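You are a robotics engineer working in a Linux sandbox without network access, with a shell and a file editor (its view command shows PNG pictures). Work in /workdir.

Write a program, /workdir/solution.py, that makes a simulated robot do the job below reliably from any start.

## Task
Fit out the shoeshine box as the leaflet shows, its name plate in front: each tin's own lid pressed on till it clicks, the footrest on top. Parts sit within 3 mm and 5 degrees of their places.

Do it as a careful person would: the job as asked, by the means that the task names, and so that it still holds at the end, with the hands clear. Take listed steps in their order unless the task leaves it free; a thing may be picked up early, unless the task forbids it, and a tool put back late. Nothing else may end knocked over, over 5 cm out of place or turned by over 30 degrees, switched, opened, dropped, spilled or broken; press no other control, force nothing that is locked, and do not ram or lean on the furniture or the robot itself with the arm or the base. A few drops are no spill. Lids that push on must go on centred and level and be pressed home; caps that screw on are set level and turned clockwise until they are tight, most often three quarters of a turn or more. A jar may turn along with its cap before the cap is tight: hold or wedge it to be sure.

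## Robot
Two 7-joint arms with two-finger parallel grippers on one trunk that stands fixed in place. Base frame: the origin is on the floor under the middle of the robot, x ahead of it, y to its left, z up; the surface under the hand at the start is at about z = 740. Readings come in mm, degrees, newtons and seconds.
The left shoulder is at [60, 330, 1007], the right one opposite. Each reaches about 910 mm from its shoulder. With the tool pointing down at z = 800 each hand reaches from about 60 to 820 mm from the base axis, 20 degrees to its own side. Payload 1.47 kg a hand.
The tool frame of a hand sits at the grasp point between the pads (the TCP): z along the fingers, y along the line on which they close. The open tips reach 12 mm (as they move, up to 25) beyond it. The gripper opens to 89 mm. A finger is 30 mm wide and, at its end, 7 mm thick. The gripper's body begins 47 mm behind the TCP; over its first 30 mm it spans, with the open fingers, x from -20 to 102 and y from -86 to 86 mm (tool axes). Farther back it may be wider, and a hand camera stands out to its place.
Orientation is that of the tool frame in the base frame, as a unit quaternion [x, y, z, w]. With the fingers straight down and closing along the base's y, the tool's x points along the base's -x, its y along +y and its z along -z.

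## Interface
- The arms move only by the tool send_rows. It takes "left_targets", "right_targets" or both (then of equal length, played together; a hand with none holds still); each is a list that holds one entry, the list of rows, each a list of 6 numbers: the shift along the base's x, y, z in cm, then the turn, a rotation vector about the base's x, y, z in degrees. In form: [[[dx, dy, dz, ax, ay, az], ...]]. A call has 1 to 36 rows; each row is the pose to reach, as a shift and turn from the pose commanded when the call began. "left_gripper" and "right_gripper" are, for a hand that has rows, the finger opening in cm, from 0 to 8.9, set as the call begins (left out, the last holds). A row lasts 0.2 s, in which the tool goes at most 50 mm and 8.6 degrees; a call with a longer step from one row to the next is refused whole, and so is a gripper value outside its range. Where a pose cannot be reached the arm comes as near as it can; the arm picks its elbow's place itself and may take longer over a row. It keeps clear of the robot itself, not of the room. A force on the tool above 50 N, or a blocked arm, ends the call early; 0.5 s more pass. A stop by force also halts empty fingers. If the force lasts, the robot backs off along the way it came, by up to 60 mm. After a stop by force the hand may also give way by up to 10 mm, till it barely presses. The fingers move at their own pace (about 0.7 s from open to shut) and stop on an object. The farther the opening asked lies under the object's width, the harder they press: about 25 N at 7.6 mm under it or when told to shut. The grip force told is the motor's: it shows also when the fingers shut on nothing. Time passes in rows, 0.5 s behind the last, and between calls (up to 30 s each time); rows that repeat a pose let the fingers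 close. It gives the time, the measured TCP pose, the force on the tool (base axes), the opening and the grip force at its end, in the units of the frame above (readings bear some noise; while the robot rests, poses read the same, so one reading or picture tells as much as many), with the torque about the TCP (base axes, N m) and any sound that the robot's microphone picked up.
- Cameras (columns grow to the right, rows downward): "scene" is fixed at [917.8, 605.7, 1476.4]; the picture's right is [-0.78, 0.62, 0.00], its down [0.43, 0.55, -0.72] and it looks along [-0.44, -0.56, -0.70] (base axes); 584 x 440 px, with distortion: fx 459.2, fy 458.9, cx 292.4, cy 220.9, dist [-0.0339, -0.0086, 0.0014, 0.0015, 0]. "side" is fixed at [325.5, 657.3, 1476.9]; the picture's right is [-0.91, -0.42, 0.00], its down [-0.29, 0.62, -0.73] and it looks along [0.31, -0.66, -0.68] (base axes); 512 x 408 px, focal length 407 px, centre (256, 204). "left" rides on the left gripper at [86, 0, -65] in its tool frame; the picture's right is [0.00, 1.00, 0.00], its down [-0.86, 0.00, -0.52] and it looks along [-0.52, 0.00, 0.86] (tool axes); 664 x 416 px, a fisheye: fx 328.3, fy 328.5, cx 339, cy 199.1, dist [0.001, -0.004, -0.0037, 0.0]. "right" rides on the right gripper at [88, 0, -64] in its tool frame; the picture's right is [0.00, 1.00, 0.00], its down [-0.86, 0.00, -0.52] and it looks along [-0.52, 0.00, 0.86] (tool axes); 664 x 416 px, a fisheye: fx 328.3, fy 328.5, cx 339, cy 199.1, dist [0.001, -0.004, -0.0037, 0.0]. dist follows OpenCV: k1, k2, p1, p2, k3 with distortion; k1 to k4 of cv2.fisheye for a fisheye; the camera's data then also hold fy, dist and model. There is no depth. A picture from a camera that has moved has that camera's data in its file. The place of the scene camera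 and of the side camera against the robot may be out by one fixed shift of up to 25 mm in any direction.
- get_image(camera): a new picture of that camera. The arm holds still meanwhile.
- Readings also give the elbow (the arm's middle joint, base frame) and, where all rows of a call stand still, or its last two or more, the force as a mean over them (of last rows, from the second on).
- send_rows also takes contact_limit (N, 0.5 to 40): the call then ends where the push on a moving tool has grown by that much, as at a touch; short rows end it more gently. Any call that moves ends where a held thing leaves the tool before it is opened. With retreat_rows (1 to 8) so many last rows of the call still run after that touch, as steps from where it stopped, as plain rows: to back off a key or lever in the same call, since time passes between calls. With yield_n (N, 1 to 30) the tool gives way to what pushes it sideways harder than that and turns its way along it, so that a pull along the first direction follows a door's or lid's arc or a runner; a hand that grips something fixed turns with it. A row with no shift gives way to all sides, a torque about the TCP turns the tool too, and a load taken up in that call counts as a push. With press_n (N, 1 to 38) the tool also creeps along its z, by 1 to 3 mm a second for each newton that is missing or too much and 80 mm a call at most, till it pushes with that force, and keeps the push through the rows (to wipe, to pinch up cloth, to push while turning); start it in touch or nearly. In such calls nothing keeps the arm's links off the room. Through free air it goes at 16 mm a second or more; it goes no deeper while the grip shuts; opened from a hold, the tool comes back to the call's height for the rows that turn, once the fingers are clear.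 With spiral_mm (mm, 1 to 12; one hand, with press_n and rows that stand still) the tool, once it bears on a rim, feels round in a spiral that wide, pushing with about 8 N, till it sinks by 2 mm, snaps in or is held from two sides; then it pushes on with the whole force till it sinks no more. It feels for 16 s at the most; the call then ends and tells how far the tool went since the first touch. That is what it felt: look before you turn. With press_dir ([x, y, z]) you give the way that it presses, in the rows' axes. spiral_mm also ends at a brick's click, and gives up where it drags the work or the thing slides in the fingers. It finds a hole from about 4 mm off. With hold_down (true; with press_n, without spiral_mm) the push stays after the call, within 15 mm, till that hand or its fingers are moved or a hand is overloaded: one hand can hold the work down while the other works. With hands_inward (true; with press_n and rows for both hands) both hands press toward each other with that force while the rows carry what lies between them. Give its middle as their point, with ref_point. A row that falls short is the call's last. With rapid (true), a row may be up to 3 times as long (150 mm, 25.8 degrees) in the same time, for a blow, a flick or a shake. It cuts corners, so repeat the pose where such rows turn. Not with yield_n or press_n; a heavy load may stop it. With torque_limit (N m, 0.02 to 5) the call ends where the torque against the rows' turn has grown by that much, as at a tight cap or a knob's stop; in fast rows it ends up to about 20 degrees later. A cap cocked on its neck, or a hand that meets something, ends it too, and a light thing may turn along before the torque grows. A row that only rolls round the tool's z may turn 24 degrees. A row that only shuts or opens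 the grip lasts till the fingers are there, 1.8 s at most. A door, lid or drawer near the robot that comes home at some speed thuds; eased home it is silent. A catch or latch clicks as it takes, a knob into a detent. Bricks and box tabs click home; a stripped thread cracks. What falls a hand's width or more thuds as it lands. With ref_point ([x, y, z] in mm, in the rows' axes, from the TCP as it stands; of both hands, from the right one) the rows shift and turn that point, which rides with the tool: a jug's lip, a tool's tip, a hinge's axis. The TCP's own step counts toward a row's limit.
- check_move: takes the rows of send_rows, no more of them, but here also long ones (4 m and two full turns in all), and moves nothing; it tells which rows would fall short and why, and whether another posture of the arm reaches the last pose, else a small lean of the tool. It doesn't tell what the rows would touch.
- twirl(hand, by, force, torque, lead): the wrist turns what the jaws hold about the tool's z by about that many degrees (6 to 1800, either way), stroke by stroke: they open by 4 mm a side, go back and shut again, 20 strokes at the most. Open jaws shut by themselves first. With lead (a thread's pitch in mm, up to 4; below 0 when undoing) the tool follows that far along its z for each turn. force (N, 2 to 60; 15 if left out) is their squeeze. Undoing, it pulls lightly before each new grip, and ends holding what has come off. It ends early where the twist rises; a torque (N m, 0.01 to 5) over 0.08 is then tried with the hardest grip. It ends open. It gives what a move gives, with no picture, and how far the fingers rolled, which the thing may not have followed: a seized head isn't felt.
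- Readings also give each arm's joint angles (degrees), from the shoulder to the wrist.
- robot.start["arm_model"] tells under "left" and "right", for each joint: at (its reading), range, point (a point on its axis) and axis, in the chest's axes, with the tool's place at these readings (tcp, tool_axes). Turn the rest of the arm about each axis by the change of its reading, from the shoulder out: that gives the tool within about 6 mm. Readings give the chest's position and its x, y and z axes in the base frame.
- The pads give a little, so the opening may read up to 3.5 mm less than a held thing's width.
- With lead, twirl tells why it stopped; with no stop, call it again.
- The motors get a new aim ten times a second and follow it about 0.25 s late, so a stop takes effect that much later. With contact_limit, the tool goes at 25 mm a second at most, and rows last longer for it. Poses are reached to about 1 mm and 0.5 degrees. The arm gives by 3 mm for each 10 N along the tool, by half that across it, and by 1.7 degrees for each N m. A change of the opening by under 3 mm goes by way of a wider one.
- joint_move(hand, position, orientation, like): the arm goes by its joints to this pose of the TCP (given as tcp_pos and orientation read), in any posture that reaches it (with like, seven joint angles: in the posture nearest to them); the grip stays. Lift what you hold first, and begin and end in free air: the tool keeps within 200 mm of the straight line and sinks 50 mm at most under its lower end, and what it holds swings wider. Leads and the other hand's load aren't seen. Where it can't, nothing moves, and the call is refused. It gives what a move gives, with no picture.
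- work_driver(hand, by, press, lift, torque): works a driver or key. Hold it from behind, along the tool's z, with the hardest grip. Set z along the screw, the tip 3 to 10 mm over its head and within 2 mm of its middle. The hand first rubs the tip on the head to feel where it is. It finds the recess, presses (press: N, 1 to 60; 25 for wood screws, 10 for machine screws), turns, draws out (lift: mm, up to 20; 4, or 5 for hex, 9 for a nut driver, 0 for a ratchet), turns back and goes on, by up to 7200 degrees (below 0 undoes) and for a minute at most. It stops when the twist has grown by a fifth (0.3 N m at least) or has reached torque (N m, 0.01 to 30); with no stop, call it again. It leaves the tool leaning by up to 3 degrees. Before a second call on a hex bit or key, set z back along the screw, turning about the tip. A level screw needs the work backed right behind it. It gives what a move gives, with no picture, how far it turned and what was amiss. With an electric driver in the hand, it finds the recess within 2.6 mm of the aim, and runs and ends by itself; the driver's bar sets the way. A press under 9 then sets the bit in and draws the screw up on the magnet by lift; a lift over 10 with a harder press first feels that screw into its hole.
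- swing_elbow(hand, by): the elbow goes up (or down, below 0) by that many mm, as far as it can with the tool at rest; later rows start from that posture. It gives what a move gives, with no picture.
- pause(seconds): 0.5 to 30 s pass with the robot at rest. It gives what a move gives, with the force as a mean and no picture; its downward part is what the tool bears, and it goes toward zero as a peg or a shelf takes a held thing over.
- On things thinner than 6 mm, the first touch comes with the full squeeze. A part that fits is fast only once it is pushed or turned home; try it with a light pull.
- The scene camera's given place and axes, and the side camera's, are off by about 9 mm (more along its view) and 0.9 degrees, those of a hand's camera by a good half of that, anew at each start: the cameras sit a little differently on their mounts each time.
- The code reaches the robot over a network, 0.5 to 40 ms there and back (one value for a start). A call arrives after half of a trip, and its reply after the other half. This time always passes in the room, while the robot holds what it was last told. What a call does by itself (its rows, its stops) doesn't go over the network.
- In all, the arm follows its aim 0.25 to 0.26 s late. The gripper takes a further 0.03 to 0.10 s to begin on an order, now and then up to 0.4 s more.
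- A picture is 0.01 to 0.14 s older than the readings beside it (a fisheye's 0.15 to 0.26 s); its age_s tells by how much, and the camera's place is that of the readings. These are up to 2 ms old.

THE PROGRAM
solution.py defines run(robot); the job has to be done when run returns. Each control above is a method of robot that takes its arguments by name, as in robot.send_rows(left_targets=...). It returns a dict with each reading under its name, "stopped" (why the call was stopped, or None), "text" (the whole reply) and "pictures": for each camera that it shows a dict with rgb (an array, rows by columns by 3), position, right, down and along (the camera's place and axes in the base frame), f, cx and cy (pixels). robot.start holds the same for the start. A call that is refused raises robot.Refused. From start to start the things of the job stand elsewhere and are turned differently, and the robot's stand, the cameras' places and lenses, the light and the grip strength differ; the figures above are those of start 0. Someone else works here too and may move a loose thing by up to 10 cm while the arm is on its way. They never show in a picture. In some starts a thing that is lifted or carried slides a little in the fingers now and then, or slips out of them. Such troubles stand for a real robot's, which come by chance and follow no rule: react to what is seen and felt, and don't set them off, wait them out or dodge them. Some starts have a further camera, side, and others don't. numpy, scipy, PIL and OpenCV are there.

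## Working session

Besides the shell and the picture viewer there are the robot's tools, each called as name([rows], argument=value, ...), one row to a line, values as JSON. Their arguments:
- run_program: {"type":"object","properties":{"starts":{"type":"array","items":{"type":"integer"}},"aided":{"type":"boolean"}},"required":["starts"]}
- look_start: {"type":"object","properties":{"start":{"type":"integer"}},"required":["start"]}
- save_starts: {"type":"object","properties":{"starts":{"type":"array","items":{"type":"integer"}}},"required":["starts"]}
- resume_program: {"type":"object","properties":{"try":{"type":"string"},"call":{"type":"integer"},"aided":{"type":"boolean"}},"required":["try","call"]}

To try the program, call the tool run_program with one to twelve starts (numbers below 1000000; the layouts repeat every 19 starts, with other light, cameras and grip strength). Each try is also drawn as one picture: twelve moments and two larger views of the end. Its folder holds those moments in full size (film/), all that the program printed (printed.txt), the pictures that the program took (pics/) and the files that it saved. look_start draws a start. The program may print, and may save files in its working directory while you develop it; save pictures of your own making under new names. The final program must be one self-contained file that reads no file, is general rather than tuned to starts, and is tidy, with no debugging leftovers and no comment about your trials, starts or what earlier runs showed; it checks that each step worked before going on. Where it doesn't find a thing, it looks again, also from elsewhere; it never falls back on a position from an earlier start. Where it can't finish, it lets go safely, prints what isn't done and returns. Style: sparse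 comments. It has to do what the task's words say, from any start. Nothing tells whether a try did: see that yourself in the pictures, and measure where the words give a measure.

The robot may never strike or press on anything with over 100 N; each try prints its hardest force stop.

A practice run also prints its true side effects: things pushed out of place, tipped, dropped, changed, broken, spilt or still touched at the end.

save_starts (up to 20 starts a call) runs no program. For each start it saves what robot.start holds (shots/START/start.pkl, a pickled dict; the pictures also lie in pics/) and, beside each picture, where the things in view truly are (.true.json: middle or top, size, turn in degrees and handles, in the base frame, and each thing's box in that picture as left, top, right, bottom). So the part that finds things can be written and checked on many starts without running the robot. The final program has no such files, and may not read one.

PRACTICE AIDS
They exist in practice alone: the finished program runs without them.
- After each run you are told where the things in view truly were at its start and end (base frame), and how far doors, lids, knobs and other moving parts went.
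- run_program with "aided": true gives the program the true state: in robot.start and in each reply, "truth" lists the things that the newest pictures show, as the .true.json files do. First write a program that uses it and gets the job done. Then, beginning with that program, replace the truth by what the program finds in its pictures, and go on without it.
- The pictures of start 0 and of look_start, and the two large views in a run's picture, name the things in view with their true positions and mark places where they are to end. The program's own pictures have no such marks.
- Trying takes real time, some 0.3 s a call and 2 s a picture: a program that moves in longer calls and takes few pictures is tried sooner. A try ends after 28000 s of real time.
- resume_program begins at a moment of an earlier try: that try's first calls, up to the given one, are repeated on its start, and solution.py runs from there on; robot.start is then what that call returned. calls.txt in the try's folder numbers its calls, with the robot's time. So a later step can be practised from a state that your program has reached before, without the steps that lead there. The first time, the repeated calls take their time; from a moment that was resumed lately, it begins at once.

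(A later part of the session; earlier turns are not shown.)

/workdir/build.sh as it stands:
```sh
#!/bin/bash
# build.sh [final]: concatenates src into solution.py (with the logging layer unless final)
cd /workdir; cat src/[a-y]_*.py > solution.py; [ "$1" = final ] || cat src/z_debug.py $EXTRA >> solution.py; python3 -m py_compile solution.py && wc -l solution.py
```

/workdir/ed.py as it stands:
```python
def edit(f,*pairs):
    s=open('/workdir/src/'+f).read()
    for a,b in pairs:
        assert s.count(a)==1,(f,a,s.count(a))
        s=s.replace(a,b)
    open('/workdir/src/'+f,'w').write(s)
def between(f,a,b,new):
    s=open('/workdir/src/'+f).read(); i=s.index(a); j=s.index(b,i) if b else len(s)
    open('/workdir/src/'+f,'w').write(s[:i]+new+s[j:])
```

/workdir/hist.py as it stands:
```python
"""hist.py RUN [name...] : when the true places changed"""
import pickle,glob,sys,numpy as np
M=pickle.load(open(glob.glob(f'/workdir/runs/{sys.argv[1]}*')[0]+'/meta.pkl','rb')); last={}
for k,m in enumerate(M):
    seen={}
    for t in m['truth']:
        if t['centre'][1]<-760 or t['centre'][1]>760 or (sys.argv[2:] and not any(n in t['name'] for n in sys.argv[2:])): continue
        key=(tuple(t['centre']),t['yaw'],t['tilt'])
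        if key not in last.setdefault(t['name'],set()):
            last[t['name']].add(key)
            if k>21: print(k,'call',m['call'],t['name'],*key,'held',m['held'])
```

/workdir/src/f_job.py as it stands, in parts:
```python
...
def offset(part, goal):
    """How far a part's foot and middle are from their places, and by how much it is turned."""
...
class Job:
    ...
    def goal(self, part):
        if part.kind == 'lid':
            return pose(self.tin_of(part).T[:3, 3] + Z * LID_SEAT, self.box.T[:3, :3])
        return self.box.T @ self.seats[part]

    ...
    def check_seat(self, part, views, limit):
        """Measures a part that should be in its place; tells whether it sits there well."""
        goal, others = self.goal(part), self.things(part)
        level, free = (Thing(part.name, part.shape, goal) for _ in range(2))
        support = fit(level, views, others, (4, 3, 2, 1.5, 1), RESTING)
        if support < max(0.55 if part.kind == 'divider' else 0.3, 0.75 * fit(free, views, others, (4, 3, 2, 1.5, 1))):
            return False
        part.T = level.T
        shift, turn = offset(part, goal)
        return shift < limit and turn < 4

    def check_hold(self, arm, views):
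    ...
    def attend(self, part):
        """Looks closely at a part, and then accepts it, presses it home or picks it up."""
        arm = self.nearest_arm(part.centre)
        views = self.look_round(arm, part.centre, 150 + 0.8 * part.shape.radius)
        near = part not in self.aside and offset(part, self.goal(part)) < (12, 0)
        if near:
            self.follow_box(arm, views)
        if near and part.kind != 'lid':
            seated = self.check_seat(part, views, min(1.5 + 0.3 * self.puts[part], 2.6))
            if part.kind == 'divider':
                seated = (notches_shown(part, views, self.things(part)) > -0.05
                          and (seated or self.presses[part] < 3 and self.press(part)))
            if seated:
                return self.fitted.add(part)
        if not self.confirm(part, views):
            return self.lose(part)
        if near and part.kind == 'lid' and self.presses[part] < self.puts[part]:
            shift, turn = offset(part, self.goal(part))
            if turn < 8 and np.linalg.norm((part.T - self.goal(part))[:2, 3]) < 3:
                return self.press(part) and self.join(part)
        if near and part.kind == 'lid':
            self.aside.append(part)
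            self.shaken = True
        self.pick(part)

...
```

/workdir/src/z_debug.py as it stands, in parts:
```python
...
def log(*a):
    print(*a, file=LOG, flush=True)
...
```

```bash
cd /workdir && cut -c1-210 runs/016_start65/log.txt
```

```text
calibrate 0.66 [665.9 -17.5 749. ] err [-0.1 -0.5 -0. ] tilt 0.0/0 yaw 0.1 [array([ 4.8,  0.1, -2.3,  0. ,  0.2, -0.6]), array([  0.8,   3.6, -13.2,   0.2,  -0.3,   0.5])]
  found long divider 1.49 [801. -17. 769.] err [-0.2 -0.1 -0. ] tilt 0.0/0 yaw 0.1
  found short divider 1.44 [781. 318. 769.] err [-0.5 -0.2 -0. ] tilt 0.0/0 yaw -0.0
  found short divider 1.38 [ 781. -353.  769.] err [ 0.2 -0.6  0. ] tilt 0.0/0 yaw 0.0
  found black tin 1.56 [436. 425. 750.] err [-0.1 -0.9  0.1] tilt 0.0/0
  found tan tin 1.90 [551. 285. 759.] err [-0.2 -0.7  0.1] tilt 0.0/0
  found oxblood tin 1.89 [551. 203. 759.] err [-0.2 -0.6  0.1] tilt 0.0/0
  found black lid 1.74 [ 551. -321.  754.] err [-0.3 -0.6 -0. ] tilt 0.0/0
  found tan lid 1.81 [ 551. -239.  754.] err [-0.1 -0.7 -0. ] tilt 0.0/0
  found oxblood lid 1.79 [ 537. -448.  754.] err [-0.2 -0.7 -0. ] tilt 0.0/0
  found brush 1.62 [ 350. -171.  760.] err [-0.4 -0.6 -0.5] tilt 0.0/0 yaw 0.2
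  found dauber 1.34 [714. 339. 784.] err [-0.5 -0.7  0.7] tilt 0.0/0
  found bottle 1.71 [686. 258. 795.] err [-0.3 -0.9 -0. ] tilt 0.0/0
  found post 1.95 [438. 256. 751.] err [ 0.7 -0.9  0.3] tilt 86.4/86
  found post 1.37 [ 662. -223.  826.] err [-0.1 -1.2 -0. ] tilt 0.0/0 yaw -0.1
  found footrest 2.09 [521. -17. 757.] err [-0.1 -0.5 -0. ] tilt 0.0/0 yaw 0.0
== long divider pic 22 call 54 t 408
 confirm True belief 1.65 support 0.89 err [ 0.3  0.  -0. ] tilt 0.0/0 yaw 0.1
   check_move 'every row is in reach'
 plan right cost 4.1 w 6 gap 7.0 at [ 0.  70.9 52.6] tilt 26>24 az 90 wrist [  6.  60. -91.] [102.  49. -98.] goal
  gripped 6.2 hover support 0.74 call 66
  hold prior err [ 0.1 -0.2  0.3] tilt 0.2/1 yaw 0.0 pic 25
  box 1 views 0.63 moved [ 0.3 -0.4] err [ 0.2 -0.9 -0. ] tilt 0.0/0 yaw 0.0
  inserted True [ 0.2 -0.1 -0.2] calls 3 from call 71
== long divider pic 26 call 76 t 467
  box 2 views 0.73 moved [ 0.3 -0.2] err [ 0.2 -0.7  0. ] tilt 0.0/0 yaw 0.0
 seat long divider True support 0.85 0.85 off [0.3 0.2] err [-0.  -0.9  0. ] tilt 0.0/0 yaw 0.2
== short divider pic 28 call 81 t 475
 confirm True belief 1.58 support 0.82 err [ 0.1 -0.3 -0. ] tilt 0.0/0 yaw 0.1
 plan right cost 1.1 w 6 gap 7.0 at [ 0.  30.  48.7] tilt 5>0 az 0 wrist [24. 61. 85.] [33. 64. 23.] goal
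  gripped 5.9 hover support 0.78 call 93
  hold prior err [ 0.3  0.4 -0.3] tilt 0.2/0 yaw 0.2 pic 31
  box 1 views 0.74 moved [ 0.3 -0.7] err [ 0.5 -1.4  0. ] tilt 0.0/0 yaw -0.0
  inserted True [ 0.5 -0.2 -0.2] calls 3 from call 103
== short divider pic 32 call 108 t 530
  box 2 views 0.71 moved [-0.   0.3] err [ 0.2 -0.4  0. ] tilt 0.0/0 yaw 0.0
 seat short divider True support 0.79 0.82 off [0.5 0.1] err [-0.9  0.1  0. ] tilt 0.0/0 yaw 0.1
== short divider pic 34 call 113 t 539
 confirm True belief 1.56 support 0.72 err [-0.4 -0.4 -0. ] tilt 0.0/0 yaw 0.0
 plan left cost 1.3 w 6 gap 7.0 at [ 0.  30.  48.7] tilt 5>0 az 0 wrist [26. 60. 91.] [ 72.  56. -28.] goal
  gripped 5.9 hover support 0.82 call 127
  hold prior err [ 0.6 -0.1 -0.3] tilt 0.5/1 yaw -0.2 pic 37
  box 1 views 0.72 moved [-0.3 -0.3] err [-0.1 -0.7  0. ] tilt 0.0/0 yaw 0.0
  inserted True [ 0.2 -0.2 -0.4] calls 3 from call 137
== short divider pic 38 call 142 t 594
  box 2 views 0.68 moved [-0.4 -0.2] err [-0.2 -0.6 -0. ] tilt 0.0/0 yaw 0.1
 seat short divider True support 0.79 0.79 off [0.1 0.2] err [-0.3 -0.7 -0. ] tilt 0.0/0 yaw -0.0
== black tin pic 40 call 147 t 603
 confirm True belief 1.76 support 0.77 err [-0.7 -0.2  0.1] tilt 0.0/0
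 plan left cost 0.6 w 48 gap 7.0 at [ 0.   0.  28.9] tilt 0>0 az -45 wrist [337.  38.  -2.] [105.  50.  20.] goal
  gripped 47.4 hover support 0.77 call 158
  hold prior err [-0.6  0.1  0.1] tilt 0.3/0 | fit 0.78 err [-0.6  0.   0.1] tilt 0.3/0  pic 43
  box 1 views 0.72 moved [-0.2  0.2] err [-0.4 -0.4 -0. ] tilt 0.0/0 yaw 0.1
  set_down True [ 0.  -0.2  0.1] calls 1
== black tin pic 44 call 167 t 644
  box 2 views 0.68 moved [-0. -0.] err [-0.2 -0.6 -0. ] tilt 0.0/0 yaw 0.1
 seat black tin True support 0.73 0.75 off [0.9 0. ] err [-0.4 -0.6  0.1] tilt 0.0/0
== tan tin pic 46 call 172 t 653
 confirm True belief 1.80 support 0.69 err [-0.3 -0.3  0.1] tilt 0.0/0
 plan left cost 1.0 w 48 gap 7.0 at [ 0.   0.  28.9] tilt 0>0 az -30 wrist [232.  38.  -2.] [63. 56. -2.] goal
 TROUBLE the fingers missed the tan tin call 186 pic 48
== tan tin pic 49 call 186 t 677
 confirm False belief -0.58 support 0.03 err [-63.3 -41.3   0.1] tilt 0.0/0
 LOST tan tin last fit 0.03 pic 50 call 191
  found tan tin 1.80 [614. 326. 759.] err [-0.3 -1.1  0.1] tilt 0.0/0
  still_there oxblood tin True belief 1.76 support 0.65 err [-0.2 -0.6  0.1] tilt 0.0/0
  still_there dauber True belief 1.30 support 0.67 err [-0.5 -0.7  0.7] tilt 0.0/0
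  still_there bottle True belief 1.59 support 0.77 err [-0.3 -0.9 -0. ] tilt 0.0/0
  still_there post True belief 1.93 support 0.68 err [ 0.7 -0.9  0.3] tilt 86.4/86
== tan tin pic 54 call 198 t 708
 confirm True belief 1.79 support 0.71 err [-0.3 -0.6  0.1] tilt 0.0/0
 plan left cost 1.0 w 48 gap 7.0 at [ 0.   0.  28.9] tilt 0>0 az -30 wrist [171.  41.   7.] [63. 56. -2.] goal
  gripped 47.1 hover support 0.77 call 209
  hold prior err [0.4 0.1 0.1] tilt 0.4/0 | fit 0.74 err [0.2 0.3 0.2] tilt 0.2/0  pic 57
  box 1 views 0.63 moved [-0.8  0.9] err [-1.   0.3 -0. ] tilt 0.0/0 yaw 0.3
  set_down True [ 0.2 -0.4  0. ] calls 3
== tan tin pic 58 call 221 t 750
  box 2 views 0.69 moved [-0.1 -0. ] err [-0.4 -0.6 -0.1] tilt 0.0/0 yaw 0.2
 seat tan tin True support 0.69 0.73 off [0.2 0. ] err [-1.1  0.2  0.1] tilt 0.0/0
== oxblood tin pic 60 call 226 t 758
 confirm True belief 1.85 support 0.75 err [-0.3 -0.4  0.1] tilt 0.0/0
 plan left cost 2.6 w 48 gap 7.0 at [ 0.   0.  28.9] tilt 0>0 az -45 wrist [218.  38.   2.] [11. 70.  7.] goal
  gripped 47.9 hover support 0.79 call 237
  hold prior err [-0.1  0.2  0.2] tilt 0.2/1 | fit 0.73 err [-0.1  0.2  0. ] tilt 0.8/1  pic 63
  box 1 views 0.57 moved [1.3 0.5] err [ 1.  -0.2 -0.1] tilt 0.0/0 yaw -0.0
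  set_down True [0.7 0.1 0.3] calls 1
== oxblood tin pic 64 call 247 t 791
  box 2 views 0.71 moved [0.5 0.4] err [ 0.1 -0.2 -0. ] tilt 0.0/0 yaw 0.1
 seat oxblood tin True support 0.76 0.73 off [1.4 0. ] err [ 0.  -0.4  0.1] tilt 0.0/0
== black lid pic 66 call 255 t 804
 confirm True belief 1.92 support 0.76 err [ 0.2 -0.2 -0. ] tilt 0.0/0
 plan right cost 1.2 w 51.4 gap 7.0 at [ 0.   0.  24.4] tilt 0>0 az 45 wrist [233.  38.   7.] [ 32.  64. -10.] goal
  gripped 52.0 hover support 0.80 call 266
  hold prior err [-0.  -0.4 -0.4] tilt 0.1/1 | fit 0.75 err [-0.4 -0.7  0.9] tilt 0.2/1  pic 69
  box 1 views 0.77 moved [-0.1 -0.4] err [ 0.  -0.6 -0.1] tilt 0.0/0 yaw 0.1
  pushed True [ 0.3  0.  -0.7] calls 2
  set_down True [-0.   0.2 -0.7] calls 3
== closed black tin pic 70 call 282 t 844
  box 2 views 0.70 moved [-0.5 -0.3] err [-0.4 -0.5 -0.1] tilt 0.0/0 yaw 0.2
 seat closed black tin True support 0.69 0.71 off [0.3 0. ] err [-1.  -0.6 -0.1] tilt 0.0/0
== tan lid pic 72 call 290 t 856
 confirm True belief 2.02 support 0.80 err [ 0.1 -0.3 -0. ] tilt 0.0/0
 plan right cost 0.8 w 51.4 gap 7.0 at [ 0.   0.  24.4] tilt 0>0 az 45 wrist [225.  38. -29.] [ 80.  54. -16.] goal
  gripped 51.1 hover support 0.79 call 303
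  hold prior err [-0.3 -0.2 -0.3] tilt 0.3/0 | fit 0.78 err [-0.2 -0.1  0.3] tilt 1.1/0  pic 75
  box 1 views 0.73 moved [ 0.9 -0.4] err [ 0.5 -0.9 -0. ] tilt 0.0/0 yaw 0.1
  pushed True [ 0.2 -0.1 -0.1] calls 2
  set_down True [ 0.2 -0.1 -0.1] calls 1
== closed tan tin pic 76 call 313 t 896
  box 2 views 0.64 moved [0.2 0.3] err [-0.2 -0.3 -0. ] tilt 0.0/0 yaw 0.1
 seat closed tan tin True support 0.74 0.80 off [0.5 0. ] err [ 0.  -0.8 -0. ] tilt 0.0/0
== oxblood lid pic 78 call 318 t 904
 confirm True belief 1.89 support 0.76 err [ 0.3 -0.2 -0. ] tilt 0.0/0
 plan right cost 0.5 w 51.4 gap 7.0 at [ 0.   0.  24.4] tilt 0>0 az 45 wrist [233.  38.  -4.] [118.  49. -24.] goal
  gripped 51.5 hover support 0.81 call 329
  hold prior err [ 0.4  0.6 -0.8] tilt 0.1/0 | fit 0.75 err [0.1 0.2 1. ] tilt 1.0/0  pic 81
  box 1 views 0.79 moved [ 0.  -0.3] err [-0.2 -0.6 -0. ] tilt 0.0/0 yaw 0.1
  pushed True [ 0.6 -0.4  0.2] calls 2
  set_down True [-0.3 -0.1  0.1] calls 3
== closed oxblood tin pic 82 call 344 t 947
  box 2 views 0.75 moved [ 0.4 -0.1] err [ 0.2 -0.4 -0. ] tilt 0.0/0 yaw 0.1
 seat closed oxblood tin True support 0.77 0.79 off [1.2 0. ] err [-0.3 -0.4  0.1] tilt 0.0/0
== brush pic 84 call 349 t 955
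 confirm True belief 1.54 support 0.79 err [ 0.2 -0.2 -0.5] tilt 0.0/0 yaw -0.2
 plan right cost 0.7 w 34 gap 7.0 at [ 0.   0.  48.4] tilt 0>0 az 90 wrist [392.  38. -73.] [ 37.  63. -71.] goal
  gripped 34.1 hover support 0.74 call 360
  hold prior err [-0.1 -0.5 -0.7] tilt 0.3/0 yaw 0.2 pic 87
  box 1 views 0.68 moved [ 0.5 -1.7] err [ 0.7 -2.1 -0. ] tilt 0.0/0 yaw -0.1
  set_down True [0.4 0.2 0.1] calls 3
== brush pic 88 call 375 t 991
  box 2 views 0.71 moved [-0. -0.] err [ 0.2 -0.4  0. ] tilt 0.0/0 yaw 0.1
 seat brush True support 0.78 0.80 off [0.7 0.3] err [-0.1 -0.6 -0.4] tilt 0.0/0 yaw 0.4
== dauber pic 90 call 380 t 1000
 confirm True belief 1.18 support 0.59 err [-0.5 -0.5  0.7] tilt 0.0/0
 plan left cost 0.2 w 26 gap 7.0 at [-1.1  0.  75.9] tilt 15>15 az -30 wrist [118.  40. -49.] [84. 41. 12.] goal
  gripped 26.0 hover support 0.58 call 394
  hold prior err [-0.8  1.  -0.7] tilt 0.5/1 pic 93
  box 1 views 0.71 moved [-0.6 -0.3] err [-0.4 -0.8 -0. ] tilt 0.0/0 yaw 0.0
  set_down True [-0.2 -0.2  0.2] calls 5
== dauber pic 94 call 411 t 1051
  box 2 views 0.69 moved [-0.4 -0.5] err [-0.3 -1.  -0. ] tilt 0.0/0 yaw 0.1
 seat dauber True support 0.64 0.66 off [0.9 0. ] err [-0.7 -0.8  0.7] tilt 0.0/0
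== bottle pic 96 call 416 t 1061
 confirm True belief 1.56 support 0.77 err [-0.4 -0.5 -0. ] tilt 0.0/0
 plan left cost 0.5 w 26 gap 7.0 at [ -1.1   0.  102.9] tilt 15>15 az -60 wrist [142.  39.  44.] [35. 56. 39.] goal
  gripped 26.5 hover support 0.83 call 427
  hold prior err [-0.3  0.3 -0. ] tilt 0.3/0 pic 99
  box 1 views 0.61 moved [-0.5  0.8] err [-0.8 -0.1 -0. ] tilt 0.0/0 yaw 0.1
  set_down True [-0.   0.2  0.1] calls 3
== bottle pic 100 call 441 t 1098
  box 2 views 0.67 moved [0.  0.2] err [-0.2 -0.8 -0. ] tilt 0.1/0 yaw 0.1
 seat bottle True support 0.70 0.72 off [0.2 0. ] err [-0.  -0.7 -0. ] tilt 0.1/0
== review pic 102 call 446
  box 4 views 0.68 moved [0.1 0.2] err [-0.1 -0.6 -0.1] tilt 0.1/0 yaw 0.1
 seat long divider True support 0.79 0.79 off [0.6 0.1] err [-0.1  1.  -0.1] tilt 0.1/0 yaw 0.1
 seat closed oxblood tin True support 0.60 0.60 off [1. 0.] err [-0.8 -0.3  0. ] tilt 0.1/0
 seat dauber True support 0.67 0.67 off [1.4 0. ] err [-0.6 -0.9  0.6] tilt 0.1/0
 seat short divider True support 0.67 0.74 off [0.6 0.1] err [-0.8 -0.1 -0. ] tilt 0.1/0 yaw -0.1
 seat bottle True support 0.70 0.72 off [0.3 0. ] err [ 0.1 -0.7 -0.1] tilt 0.1/0
 seat brush True support 0.64 0.69 off [0.9 0.7] err [-0.2 -0.1 -0.5] tilt 0.1/0 yaw 0.7
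 seat closed black tin True support 0.62 0.63 off [0.5 0. ] err [-0.7 -0.7 -0.2] tilt 0.1/0
 seat short divider True support 0.76 0.77 off [0.5 0. ] err [ 0.3 -0.8 -0.1] tilt 0.1/0 yaw 0.1
 seat closed tan tin True support 0.66 0.66 off [0.3 0. ] err [-0.4 -0.7 -0.1] tilt 0.1/0
 reviewed; struck []
== post pic 106 call 456 t 1130
 confirm True belief 1.19 support 0.56 err [ 0.1 -0.  -0. ] tilt 0.0/0 yaw 0.1
 plan right cost 0.3 w 12 gap 7.0 at [  0.    0.  139.9] tilt 0>0 az 0 wrist [ 98.  60. -70.] [80. 63. 15.] goal
  gripped 11.7 hover support 0.76 call 473
  hold prior err [-0.3 -0.  -0.5] tilt 0.3/0 yaw -0.5 pic 109
  box 1 views 0.77 moved [0.2 0.2] err [ 0.  -0.3 -0.1] tilt 0.1/0 yaw 0.2
  inserted True [ 0.3  0.1 -0.1] calls 3 from call 482
== post pic 110 call 487 t 1180
  box 2 views 0.72 moved [0.4 0.3] err [ 0.3 -0.3 -0.1] tilt 0.1/0 yaw 0.1
 seat post True support 0.57 0.59 off [0.8 2.2] err [ 0.1 -0.4  0.1] tilt 0.1/0 yaw 2.3
== post pic 112 call 492 t 1191
 confirm True belief 1.98 support 0.64 err [ 0.1 -0.6  0.3] tilt 86.4/86
 plan left cost 2.5 w 40 gap 7.0 at [  0.   23.  101.3] tilt 41>45 az -90 wrist [138.  80.   3.] [119.  61. 123.] goal
  gripped 40.4 hover support 0.57 call 505
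  hold prior err [ 0.3 -0.1  0.4] tilt 0.3/0 yaw 1.3 pic 115
  box 1 views 0.62 moved [-0.9 -0.3] err [-0.6 -0.6 -0.1] tilt 0.1/0 yaw 0.0
  inserted True [0.1 1.1 0.3] calls 13 from call 511
== post pic 116 call 526 t 1249
  box 2 views 0.67 moved [-0.4 -0.4] err [-0.1 -0.7 -0.1] tilt 0.1/0 yaw 0.2
 seat post True support 0.56 0.56 off [0.4 1.3] err [-0.6 -0.3 -0.2] tilt 0.1/0 yaw 1.5
== footrest pic 118 call 531 t 1257
 confirm True belief 1.95 support 0.80 err [-0.4 -0.7 -0. ] tilt 0.0/0 yaw 0.0
 plan right cost 2.5 w 42 gap 7.0 at [ 0.   0.  29.7] tilt 0>0 az 90 wrist [168.  41. -56.] [ 22.  77. -63.] goal
  gripped 42.1 hover support 0.79 call 547
  hold prior err [ 0.  -0.9 -0.6] tilt 0.2/0 yaw -0.5 pic 121
  box 1 views 0.72 moved [ 0.3 -0.1] err [ 0.1 -0.7 -0.1] tilt 0.1/0 yaw 0.0
  inserted True [-0.1  0.2 -0.2] calls 3 from call 556
== footrest pic 122 call 561 t 1300
  box 2 views 0.76 moved [ 0.6 -0. ] err [ 0.5 -0.7 -0.1] tilt 0.1/0 yaw 0.1
 seat footrest True support 0.84 0.85 off [0.7 0.2] err [ 0.3  0.  -0.1] tilt 0.1/0 yaw 0.3
== review pic 124 call 566
  box 4 views 0.71 moved [-0.1  0. ] err [ 0.4 -0.7 -0.1] tilt 0.1/0 yaw 0.1
 seat dauber True support 0.72 0.77 off [1.3 0. ] err [-0.1 -0.8  0.6] tilt 0.1/0
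 seat long divider True support 0.78 0.81 off [0.6 0.1] err [ 0.2  0.9 -0.1] tilt 0.1/0 yaw 0.2
 seat closed oxblood tin True support 0.72 0.72 off [1.6 0. ] err [-0.4 -1.1  0. ] tilt 0.1/0
 seat post False support 0.63 0.75 off [0.3 5.2] err [ 0.4 -0.4  0.1] tilt 0.1/0 yaw 5.3
 seat short divider True support 0.80 0.85 off [0.7 0.2] err [-0.4 -0.4 -0. ] tilt 0.1/0 yaw 0.3
 seat post True support 0.66 0.69 off [0.4 1.3] err [-0.1 -0.2 -0.2] tilt 0.1/0 yaw 1.4
 seat footrest True support 0.76 0.76 off [0.5 0.2] err [ 0.2 -0.1 -0.1] tilt 0.1/0 yaw 0.3
 seat bottle True support 0.77 0.79 off [0.4 0. ] err [ 0.7 -0.8 -0.1] tilt 0.1/0
 seat brush True support 0.79 0.82 off [0.5 0.2] err [ 0.  -0.7 -0.5] tilt 0.1/0 yaw 0.3
 seat closed black tin True support 0.70 0.76 off [0.6 0. ] err [-0.3 -0.9 -0.2] tilt 0.1/0
 seat short divider True support 0.85 0.87 off [0.4 0. ] err [ 0.2 -1.  -0.1] tilt 0.1/0 yaw 0.1
 seat closed tan tin True support 0.72 0.72 off [0.5 0. ] err [ 0.1 -1.1 -0.1] tilt 0.1/0
 reviewed; struck ['post']
== post pic 128 call 576 t 1331
  box 2 views 0.74 moved [-0.1  0.4] err [ 0.3 -0.3 -0.1] tilt 0.1/0 yaw 0.1
 seat post True support 0.61 0.66 off [1.  2.1] err [-0.3  0.2  0.1] tilt 0.1/0 yaw -2.0
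end t 1345 cpu 319 calls 583 pics 130
```

View /workdir/runs/016_start65/film.png

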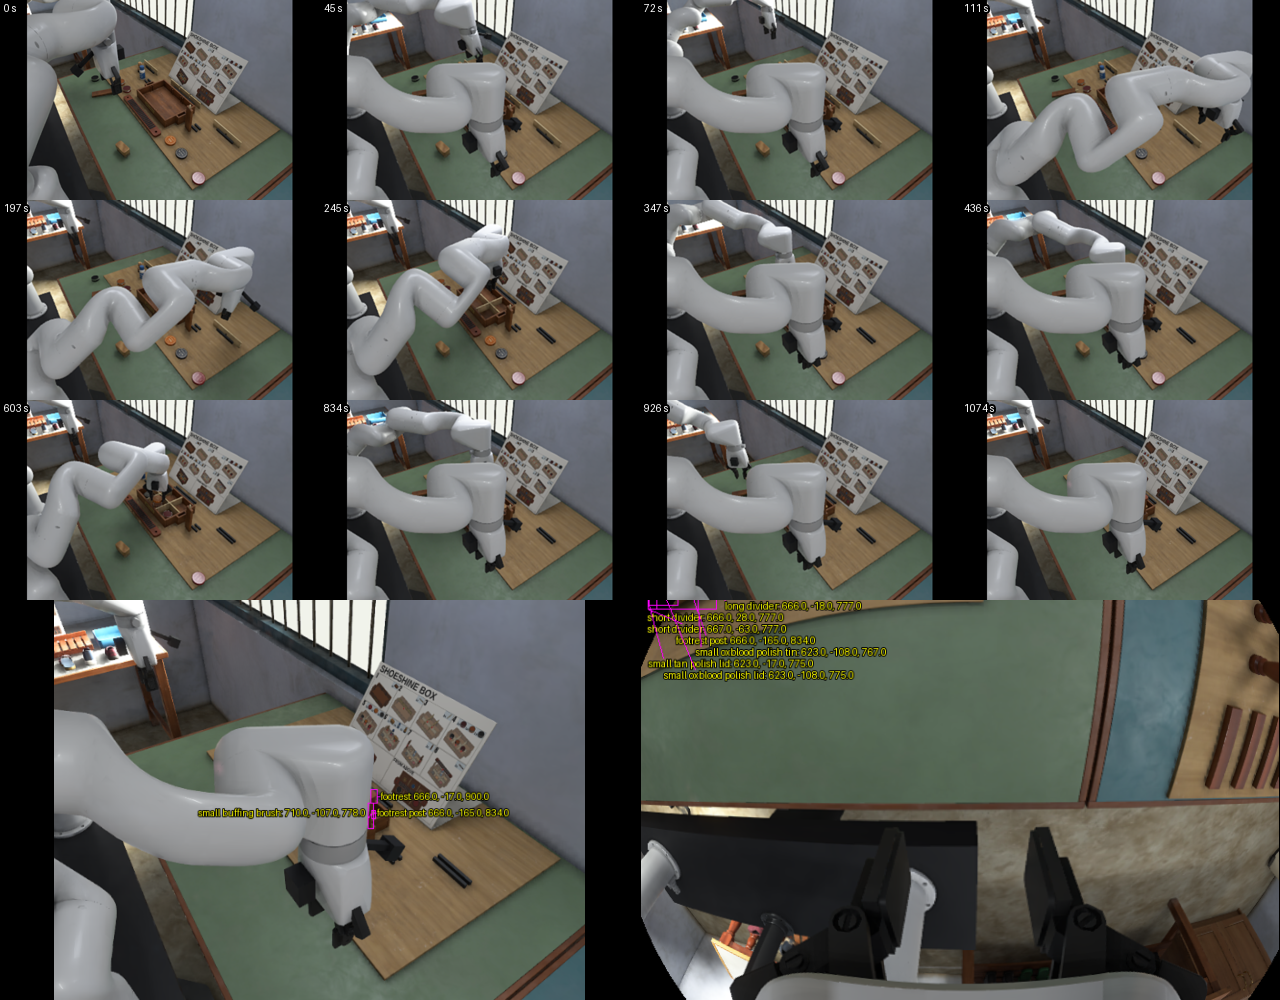

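```bash
cd /workdir && ls runs/016_start65 && cat runs/016_start65/printed.txt | cut -c1-300 | head; python3 hist.py 016_start65 tan | head; for s in 57 60; do echo "--- $s"; grep -E "TROUBLE|LOST|False|MISSING|PRESS|!|NO PLAN|taken|inserted|end t|struck" runs/016_start$s/log.txt | cut -c1-220; done
```

```text
calls.txt
film
film.png
log.txt
meta.pkl
pics
printed.txt
solution.py
the fingers missed the tan tin
The box is fitted out.
49 call 188 small tan polish tin (614.0, 327.0, 759.0) -89.0 0 held None
57 call 214 small tan polish tin (622.0, -18.0, 808.0) -126.0 0 held tan tin
58 call 223 small tan polish tin (624.0, -18.0, 767.0) -126.0 0 held None
75 call 307 small tan polish lid (624.0, -17.0, 808.0) -84.0 0 held tan lid
76 call 315 small tan polish tin (623.0, -17.0, 767.0) -126.0 0 held None
76 call 315 small tan polish lid (623.0, -17.0, 775.0) -84.0 0 held None
--- 57
  inserted True [ 0.2  0.4 -0.2] calls 3 from call 74
  inserted True [ 0.4 -0.1  0.1] calls 3 from call 103
  inserted True [ 0.4 -0.5  0.3] calls 5 from call 136
  hold prior err [-0.4 -0.4  0. ] tilt 0.2/0 | fit 0.91 err [0.4 0.5 1.4] tilt 0.8/0 taken pic 55
  hold prior err [-0.5 -0.1 -1.1] tilt 0.4/0 | fit 0.79 err [-1.5 -1.1 -0.4] tilt 0.4/0 taken pic 61
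 seat closed black tin False support 0.72 0.75 off [1.6 0. ] err [-0.3 -0.  -0.1] tilt 0.0/0
  hold prior err [-0.   0.3 -0.6] tilt 0.0/0 | fit 0.75 err [ 0.7 -0.4  1.7] tilt 2.1/0 taken pic 65
 reviewed; struck []
  inserted True [-0.1  1.5 -0. ] calls 7 from call 467
  inserted True [ 0.1 -0.5  0.1] calls 3 from call 505
  inserted True [0.  0.2 0.1] calls 3 from call 539
 reviewed; struck []
end t 1285 cpu 296 calls 562 pics 124
--- 60
  inserted True [ 0.3 -0.9  0.1] calls 5 from call 76
  inserted True [-0.6  0.6 -0.1] calls 5 from call 109
  inserted True [ 0.6 -0.   0.1] calls 3 from call 146
 reviewed; struck []
  inserted True [0.4 0.3 0.7] calls 3 from call 458
  inserted True [-1.1 -1.   0.4] calls 5 from call 493
  inserted True [-0.4  0.3 -0.1] calls 3 from call 528
 reviewed; struck []
end t 1235 cpu 273 calls 551 pics 120
```

```bash
cd /workdir
cat > sum.sh <<'E'
#!/bin/bash
for d in /workdir/runs/$1*; do echo "--- $(basename $d)"; grep -E "TROUBLE|LOST|False|MISSING|PRESS|   !|NO PLAN|ASIDE|handed|Traceback|Error|end t|struck \['|calls [0-9][0-9] |short' |found .* (0\.|1\.[01])|Meeting|Stances|would fall|check_move .*short" $d/log.txt | cut -c1-${2:-200} | head -${3:-40}; done
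E
chmod +x sum.sh
python3 - <<'E'
from ed import *
edit('f_job.py',("        return shift < limit and turn < 4\n","        return shift < limit and (turn < 4 or part.kind == 'post')\n"),
("offset(part, self.goal(part)) < (12, 0)","offset(part, self.goal(part))[0] < 12"),
("""            shift, turn = offset(part, self.goal(part))
            if turn < 8 and np.linalg.norm""","""            if offset(part, self.goal(part))[1] < 8 and np.linalg.norm"""))
E
./build.sh
```

```text
1863 solution.py
```

run_program(starts=[58,59,61,62,67,68], aided=true)

```text
start 58: the program ran to its end; ended at 1192 s after 665 calls; force stops 0; side effects: none; picture: runs/017_start58/film.png
truly, at the start (base frame, mm): long divider middle [751.0, -167.0, 769.0], turned -90.0 degrees; short divider middle [731.0, 168.0, 769.0], turned -90.0 degrees; footrest post middle [674.0, 159.0, 755.0], turned 170.0 degrees; short divider middle [731.0, -502.0, 769.0], turned -90.0 degrees; footrest post middle [679.0, -341.0, 793.0], turned 0.0 degrees; footrest middle [471.0, -167.0, 757.0], turned -90.0 degrees; small black polish tin middle [501.0, 218.0, 759.0], turned -90.0 degrees; small tan polish tin middle [501.0, 136.0, 759.0], turned -90.0 degrees; small oxblood polish tin middle [501.0, 54.0, 759.0], turned -90.0 degrees; wax dauber middle [616.0, 368.0, 757.0], turned -1.0 degrees; shoe white bottle middle [306.0, -33.0, 786.0], turned 143.0 degrees; small buffing brush middle [673.0, -521.0, 770.0], turned 78.0 degrees; small black polish lid middle [501.0, -470.0, 754.0], turned -90.0 degrees; small tan polish lid middle [501.0, -388.0, 754.0], turned -90.0 degrees; small oxblood polish lid middle [501.0, -552.0, 754.0], turned -90.0 degrees; shoeshine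 box middle [616.0, -167.0, 774.0], turned -90.0 degrees
truly, at the end (base frame, mm): long divider middle [615.0, -167.0, 777.0], turned -90.0 degrees; short divider middle [615.0, -122.0, 777.0], turned 0.0 degrees; footrest post middle [616.0, -19.0, 834.0], turned 0.0 degrees; short divider middle [616.0, -212.0, 777.0], turned 0.0 degrees; footrest post middle [615.0, -314.0, 834.0], turned 0.0 degrees; footrest middle [616.0, -167.0, 900.0], turned -90.0 degrees; small black polish tin middle [573.0, -77.0, 767.0], turned -115.0 degrees; small tan polish tin middle [573.0, -166.0, 767.0], turned -95.0 degrees; small oxblood polish tin middle [573.0, -257.0, 767.0], turned -104.0 degrees; wax dauber middle [658.0, -79.0, 791.0], turned 178.0 degrees; shoe white bottle middle [658.0, -167.0, 803.0], turned 101.0 degrees; small buffing brush middle [659.0, -257.0, 778.0], turned 90.0 degrees; small black polish lid middle [573.0, -77.0, 775.0], turned -26.0 degrees; small tan polish lid middle [573.0, -166.0, 775.0], turned -33.0 degrees; small oxblood polish lid middle [573.0, -257.0, 775.0], turned 65.0 degrees; shoeshine box middle [616.0, -167.0, 774.0], turned -90.0 degrees
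The box is fitted out.

start 59: the program ran to its end; ended at 1038 s after 595 calls; force stops 0; side effects: none; picture: runs/017_start59/film.png
truly, at the start (base frame, mm): long divider middle [751.0, -167.0, 769.0], turned -90.0 degrees; short divider middle [731.0, 168.0, 769.0], turned -90.0 degrees; footrest post middle [367.0, -114.0, 746.0], turned -171.0 degrees; short divider middle [731.0, -502.0, 769.0], turned -90.0 degrees; footrest post middle [563.0, -367.0, 755.0], turned -142.0 degrees; footrest middle [471.0, -167.0, 757.0], turned -90.0 degrees; small black polish tin middle [507.0, 204.0, 759.0], turned -91.0 degrees; small tan polish tin middle [501.0, 136.0, 759.0], turned -90.0 degrees; small oxblood polish tin middle [483.0, 51.0, 759.0], turned 10.0 degrees; wax dauber middle [585.0, 99.0, 783.0], turned 169.0 degrees; shoe white bottle middle [491.0, 321.0, 786.0], turned 59.0 degrees; small buffing brush middle [561.0, -480.0, 770.0], turned 91.0 degrees; small black polish lid middle [501.0, -470.0, 754.0], turned -90.0 degrees; small tan polish lid middle [501.0, -388.0, 754.0], turned -90.0 degrees; small oxblood polish lid middle [509.0, -633.0, 751.0], turned 151.0 degrees; shoeshine box middle [616.0, -167.0, 774.0], turned -90.0 degrees
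truly, at the end (base frame, mm): long divider middle [616.0, -167.0, 777.0], turned -90.0 degrees; short divider middle [616.0, -122.0, 777.0], turned 0.0 degrees; footrest post middle [614.0, -20.0, 834.0], turned -180.0 degrees; short divider middle [616.0, -211.0, 777.0], turned 0.0 degrees; footrest post middle [617.0, -314.0, 834.0], turned -180.0 degrees; footrest middle [471.0, -167.0, 757.0], turned -90.0 degrees; small black polish tin middle [573.0, -76.0, 767.0], turned -91.0 degrees; small tan polish tin middle [573.0, -166.0, 767.0], turned -92.0 degrees; small oxblood polish tin middle [573.0, -256.0, 767.0], turned 18.0 degrees; wax dauber middle [659.0, -76.0, 791.0], turned 175.0 degrees; shoe white bottle middle [658.0, -166.0, 803.0], turned -72.0 degrees; small buffing brush middle [659.0, -255.0, 778.0], turned -90.0 degrees; small black polish lid middle [573.0, -76.0, 775.0], turned -24.0 degrees; small tan polish lid middle [573.0, -166.0, 775.0], turned -56.0 degrees; small oxblood polish lid middle [573.0, -256.0, 775.0], turned -101.0 degrees; shoeshine box middle [616.0, -167.0, 774.0], turned -90.0 degrees
Stopped: there is no way to take hold of the footrest
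Not done: footrest

start 61: the program ran to its end; ended at 1108 s after 624 calls; force stops 0; side effects: none; picture: runs/017_start61/film.png
truly, at the start (base frame, mm): long divider middle [751.0, -67.0, 769.0], turned -90.0 degrees; short divider middle [731.0, 268.0, 769.0], turned -90.0 degrees; footrest post middle [310.0, 179.0, 746.0], turned -24.0 degrees; short divider middle [731.0, -402.0, 769.0], turned -90.0 degrees; footrest post middle [401.0, -391.0, 751.0], turned -126.0 degrees; footrest middle [471.0, -67.0, 757.0], turned -90.0 degrees; small black polish tin middle [501.0, 318.0, 759.0], turned -90.0 degrees; small tan polish tin middle [501.0, 236.0, 759.0], turned -90.0 degrees; small oxblood polish tin middle [501.0, 154.0, 759.0], turned -90.0 degrees; wax dauber middle [669.0, 345.0, 783.0], turned 133.0 degrees; shoe white bottle middle [838.0, 172.0, 795.0], turned 89.0 degrees; small buffing brush middle [645.0, -412.0, 770.0], turned 83.0 degrees; small black polish lid middle [489.0, -389.0, 754.0], turned 162.0 degrees; small tan polish lid middle [501.0, -288.0, 754.0], turned -90.0 degrees; small oxblood polish lid middle [501.0, -488.0, 754.0], turned 52.0 degrees; shoeshine box middle [616.0, -67.0, 774.0], turned -90.0 degrees
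truly, at the end (base frame, mm): long divider middle [617.0, -67.0, 777.0], turned -90.0 degrees; short divider middle [617.0, -22.0, 777.0], turned 0.0 degrees; footrest post middle [616.0, 80.0, 834.0], turned 0.0 degrees; short divider middle [617.0, -112.0, 777.0], turned 0.0 degrees; footrest post middle [617.0, -214.0, 834.0], turned -180.0 degrees; footrest middle [617.0, -66.0, 900.0], turned -90.0 degrees; small black polish tin middle [573.0, 22.0, 767.0], turned -126.0 degrees; small tan polish tin middle [573.0, -67.0, 767.0], turned -125.0 degrees; small oxblood polish tin middle [574.0, -158.0, 767.0], turned -86.0 degrees; wax dauber middle [659.0, 23.0, 791.0], turned 117.0 degrees; shoe white bottle middle [659.0, -66.0, 803.0], turned 48.0 degrees; small buffing brush middle [661.0, -156.0, 778.0], turned -90.0 degrees; small black polish lid middle [573.0, 22.0, 775.0], turned -162.0 degrees; small tan polish lid middle [573.0, -67.0, 775.0], turned -56.0 degrees; small oxblood polish lid middle [574.0, -158.0, 775.0], turned 116.0 degrees
The box is fitted out.

start 62: the program ran to its end; ended at 1092 s after 600 calls; force stops 0; side effects: none; picture: runs/017_start62/film.png
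truly, at the start (base frame, mm): long divider middle [751.0, -17.0, 769.0], turned -90.0 degrees; short divider middle [731.0, 318.0, 769.0], turned -90.0 degrees; footrest post middle [487.0, 427.0, 755.0], turned 135.0 degrees; short divider middle [731.0, -352.0, 769.0], turned -90.0 degrees; footrest post middle [689.0, -239.0, 755.0], turned 171.0 degrees; footrest middle [471.0, -17.0, 757.0], turned -90.0 degrees; small black polish tin middle [501.0, 368.0, 759.0], turned -90.0 degrees; small tan polish tin middle [485.0, 293.0, 759.0], turned 66.0 degrees; small oxblood polish tin middle [501.0, 204.0, 759.0], turned -90.0 degrees; wax dauber middle [668.0, 314.0, 783.0], turned 81.0 degrees; shoe white bottle middle [588.0, 346.0, 795.0], turned -4.0 degrees; small buffing brush middle [598.0, -303.0, 770.0], turned 10.0 degrees; small black polish lid middle [501.0, -320.0, 754.0], turned -90.0 degrees; small tan polish lid middle [501.0, -238.0, 754.0], turned -90.0 degrees; small oxblood polish lid middle [494.0, -438.0, 754.0], turned -15.0 degrees; shoeshine box middle [616.0, -17.0, 774.0], turned -90.0 degrees
truly, at the end (base frame, mm): long divider middle [616.0, -17.0, 777.0], turned -90.0 degrees; short divider middle [616.0, 28.0, 777.0], turned 0.0 degrees; footrest post middle [616.0, 131.0, 834.0], turned 0.0 degrees; short divider middle [616.0, -62.0, 777.0], turned 0.0 degrees; footrest post middle [616.0, -164.0, 834.0], turned -180.0 degrees; footrest middle [616.0, -17.0, 900.0], turned -90.0 degrees; small black polish tin middle [573.0, 73.0, 767.0], turned -96.0 degrees; small tan polish tin middle [573.0, -17.0, 767.0], turned 27.0 degrees; small oxblood polish tin middle [573.0, -106.0, 767.0], turned -114.0 degrees; wax dauber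 middle [659.0, 73.0, 791.0], turned 63.0 degrees; shoe white bottle middle [659.0, -17.0, 803.0], turned -139.0 degrees; small buffing brush middle [659.0, -106.0, 778.0], turned 90.0 degrees; small black polish lid middle [573.0, 73.0, 775.0], turned -44.0 degrees; small tan polish lid middle [573.0, -17.0, 775.0], turned -52.0 degrees; small oxblood polish lid middle [573.0, -106.0, 775.0], turned 45.0 degrees
The box is fitted out.

start 67: the program ran to its end; ended at 898 s after 503 calls; force stops 0; side effects: none; picture: runs/017_start67/film.png
truly, at the start (base frame, mm): long divider middle [751.0, -17.0, 769.0], turned -90.0 degrees; short divider middle [731.0, 318.0, 769.0], turned -90.0 degrees; footrest post middle [427.0, -46.0, 751.0], turned 1.0 degrees; short divider middle [731.0, -352.0, 769.0], turned -90.0 degrees; footrest post middle [342.0, -122.0, 746.0], turned -6.0 degrees; footrest middle [471.0, -17.0, 757.0], turned -90.0 degrees; small black polish tin middle [504.0, 403.0, 759.0], turned 97.0 degrees; small tan polish tin middle [501.0, 286.0, 759.0], turned -90.0 degrees; small oxblood polish tin middle [501.0, 204.0, 759.0], turned -90.0 degrees; wax dauber middle [406.0, 275.0, 774.0], turned 79.0 degrees; shoe white bottle middle [377.0, 167.0, 786.0], turned -95.0 degrees; small buffing brush middle [418.0, -449.0, 766.0], turned -164.0 degrees; small black polish lid middle [501.0, -320.0, 754.0], turned -90.0 degrees; small tan polish lid middle [501.0, -238.0, 754.0], turned -90.0 degrees; small oxblood polish lid middle [501.0, -402.0, 754.0], turned -90.0 degrees; shoeshine box middle [616.0, -17.0, 774.0], turned -90.0 degrees
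truly, at the end (base frame, mm): long divider middle [616.0, -17.0, 777.0], turned -90.0 degrees; short divider middle [616.0, 28.0, 777.0], turned 0.0 degrees; footrest post middle [426.0, -46.0, 751.0], turned 1.0 degrees; short divider middle [617.0, -62.0, 777.0], turned 0.0 degrees; footrest post middle [617.0, -164.0, 834.0], turned -180.0 degrees; footrest middle [471.0, -17.0, 757.0], turned -90.0 degrees; small black polish tin middle [572.0, 72.0, 767.0], turned 41.0 degrees; small tan polish tin middle [573.0, -19.0, 767.0], turned -131.0 degrees; small oxblood polish tin middle [573.0, -108.0, 767.0], turned -126.0 degrees; wax dauber middle [659.0, 73.0, 791.0], turned 78.0 degrees; shoe white bottle middle [659.0, -17.0, 803.0], turned 8.0 degrees; small buffing brush middle [660.0, -107.0, 778.0], turned 90.0 degrees; small black polish lid middle [572.0, 72.0, 775.0], turned -39.0 degrees; small tan polish lid middle [573.0, -19.0, 775.0], turned -61.0 degrees; small oxblood polish lid middle [573.0, -108.0, 775.0], turned -34.0 degrees
Stopped: there is no way to take hold of the post
Not done: post, footrest

start 68: the program ran to its end; ended at 1253 s after 700 calls; force stops 0; side effects: none; picture: runs/017_start68/film.png
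truly, at the start (base frame, mm): long divider middle [801.0, -67.0, 769.0], turned -90.0 degrees; short divider middle [781.0, 268.0, 769.0], turned -90.0 degrees; footrest post middle [403.0, 76.0, 746.0], turned 134.0 degrees; short divider middle [781.0, -402.0, 769.0], turned -90.0 degrees; footrest post middle [463.0, -472.0, 752.0], turned -145.0 degrees; footrest middle [521.0, -67.0, 757.0], turned -90.0 degrees; small black polish tin middle [558.0, 403.0, 755.0], turned -85.0 degrees; small tan polish tin middle [570.0, 247.0, 759.0], turned 23.0 degrees; small oxblood polish tin middle [551.0, 154.0, 759.0], turned -90.0 degrees; wax dauber middle [707.0, 218.0, 783.0], turned -150.0 degrees; shoe white bottle middle [423.0, 363.0, 757.0], turned -90.0 degrees; small buffing brush middle [636.0, -386.0, 770.0], turned -65.0 degrees; small black polish lid middle [551.0, -370.0, 754.0], turned -90.0 degrees; small tan polish lid middle [551.0, -288.0, 754.0], turned -90.0 degrees; small oxblood polish lid middle [541.0, -465.0, 754.0], turned 47.0 degrees; shoeshine box middle [666.0, -67.0, 774.0], turned -90.0 degrees
truly, at the end (base frame, mm): long divider middle [665.0, -67.0, 777.0], turned -90.0 degrees; short divider middle [665.0, -22.0, 777.0], turned 0.0 degrees; footrest post middle [664.0, 80.0, 834.0], turned 0.0 degrees; short divider middle [666.0, -112.0, 777.0], turned 0.0 degrees; footrest post middle [666.0, -214.0, 834.0], turned -180.0 degrees; footrest middle [665.0, -68.0, 900.0], turned -90.0 degrees; small black polish tin middle [622.0, 22.0, 767.0], turned -151.0 degrees; small tan polish tin middle [621.0, -67.0, 767.0], turned -11.0 degrees; small oxblood polish tin middle [623.0, -157.0, 767.0], turned -24.0 degrees;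 wax dauber middle [707.0, 24.0, 791.0], turned -170.0 degrees; shoe white bottle middle [708.0, -69.0, 803.0], turned -72.0 degrees; small buffing brush middle [708.0, -157.0, 778.0], turned 90.0 degrees; small black polish lid middle [622.0, 22.0, 775.0], turned -46.0 degrees; small tan polish lid middle [621.0, -67.0, 775.0], turned -42.0 degrees; small oxblood polish lid middle [623.0, -157.0, 775.0], turned -171.0 degrees
The box is fitted out.
```

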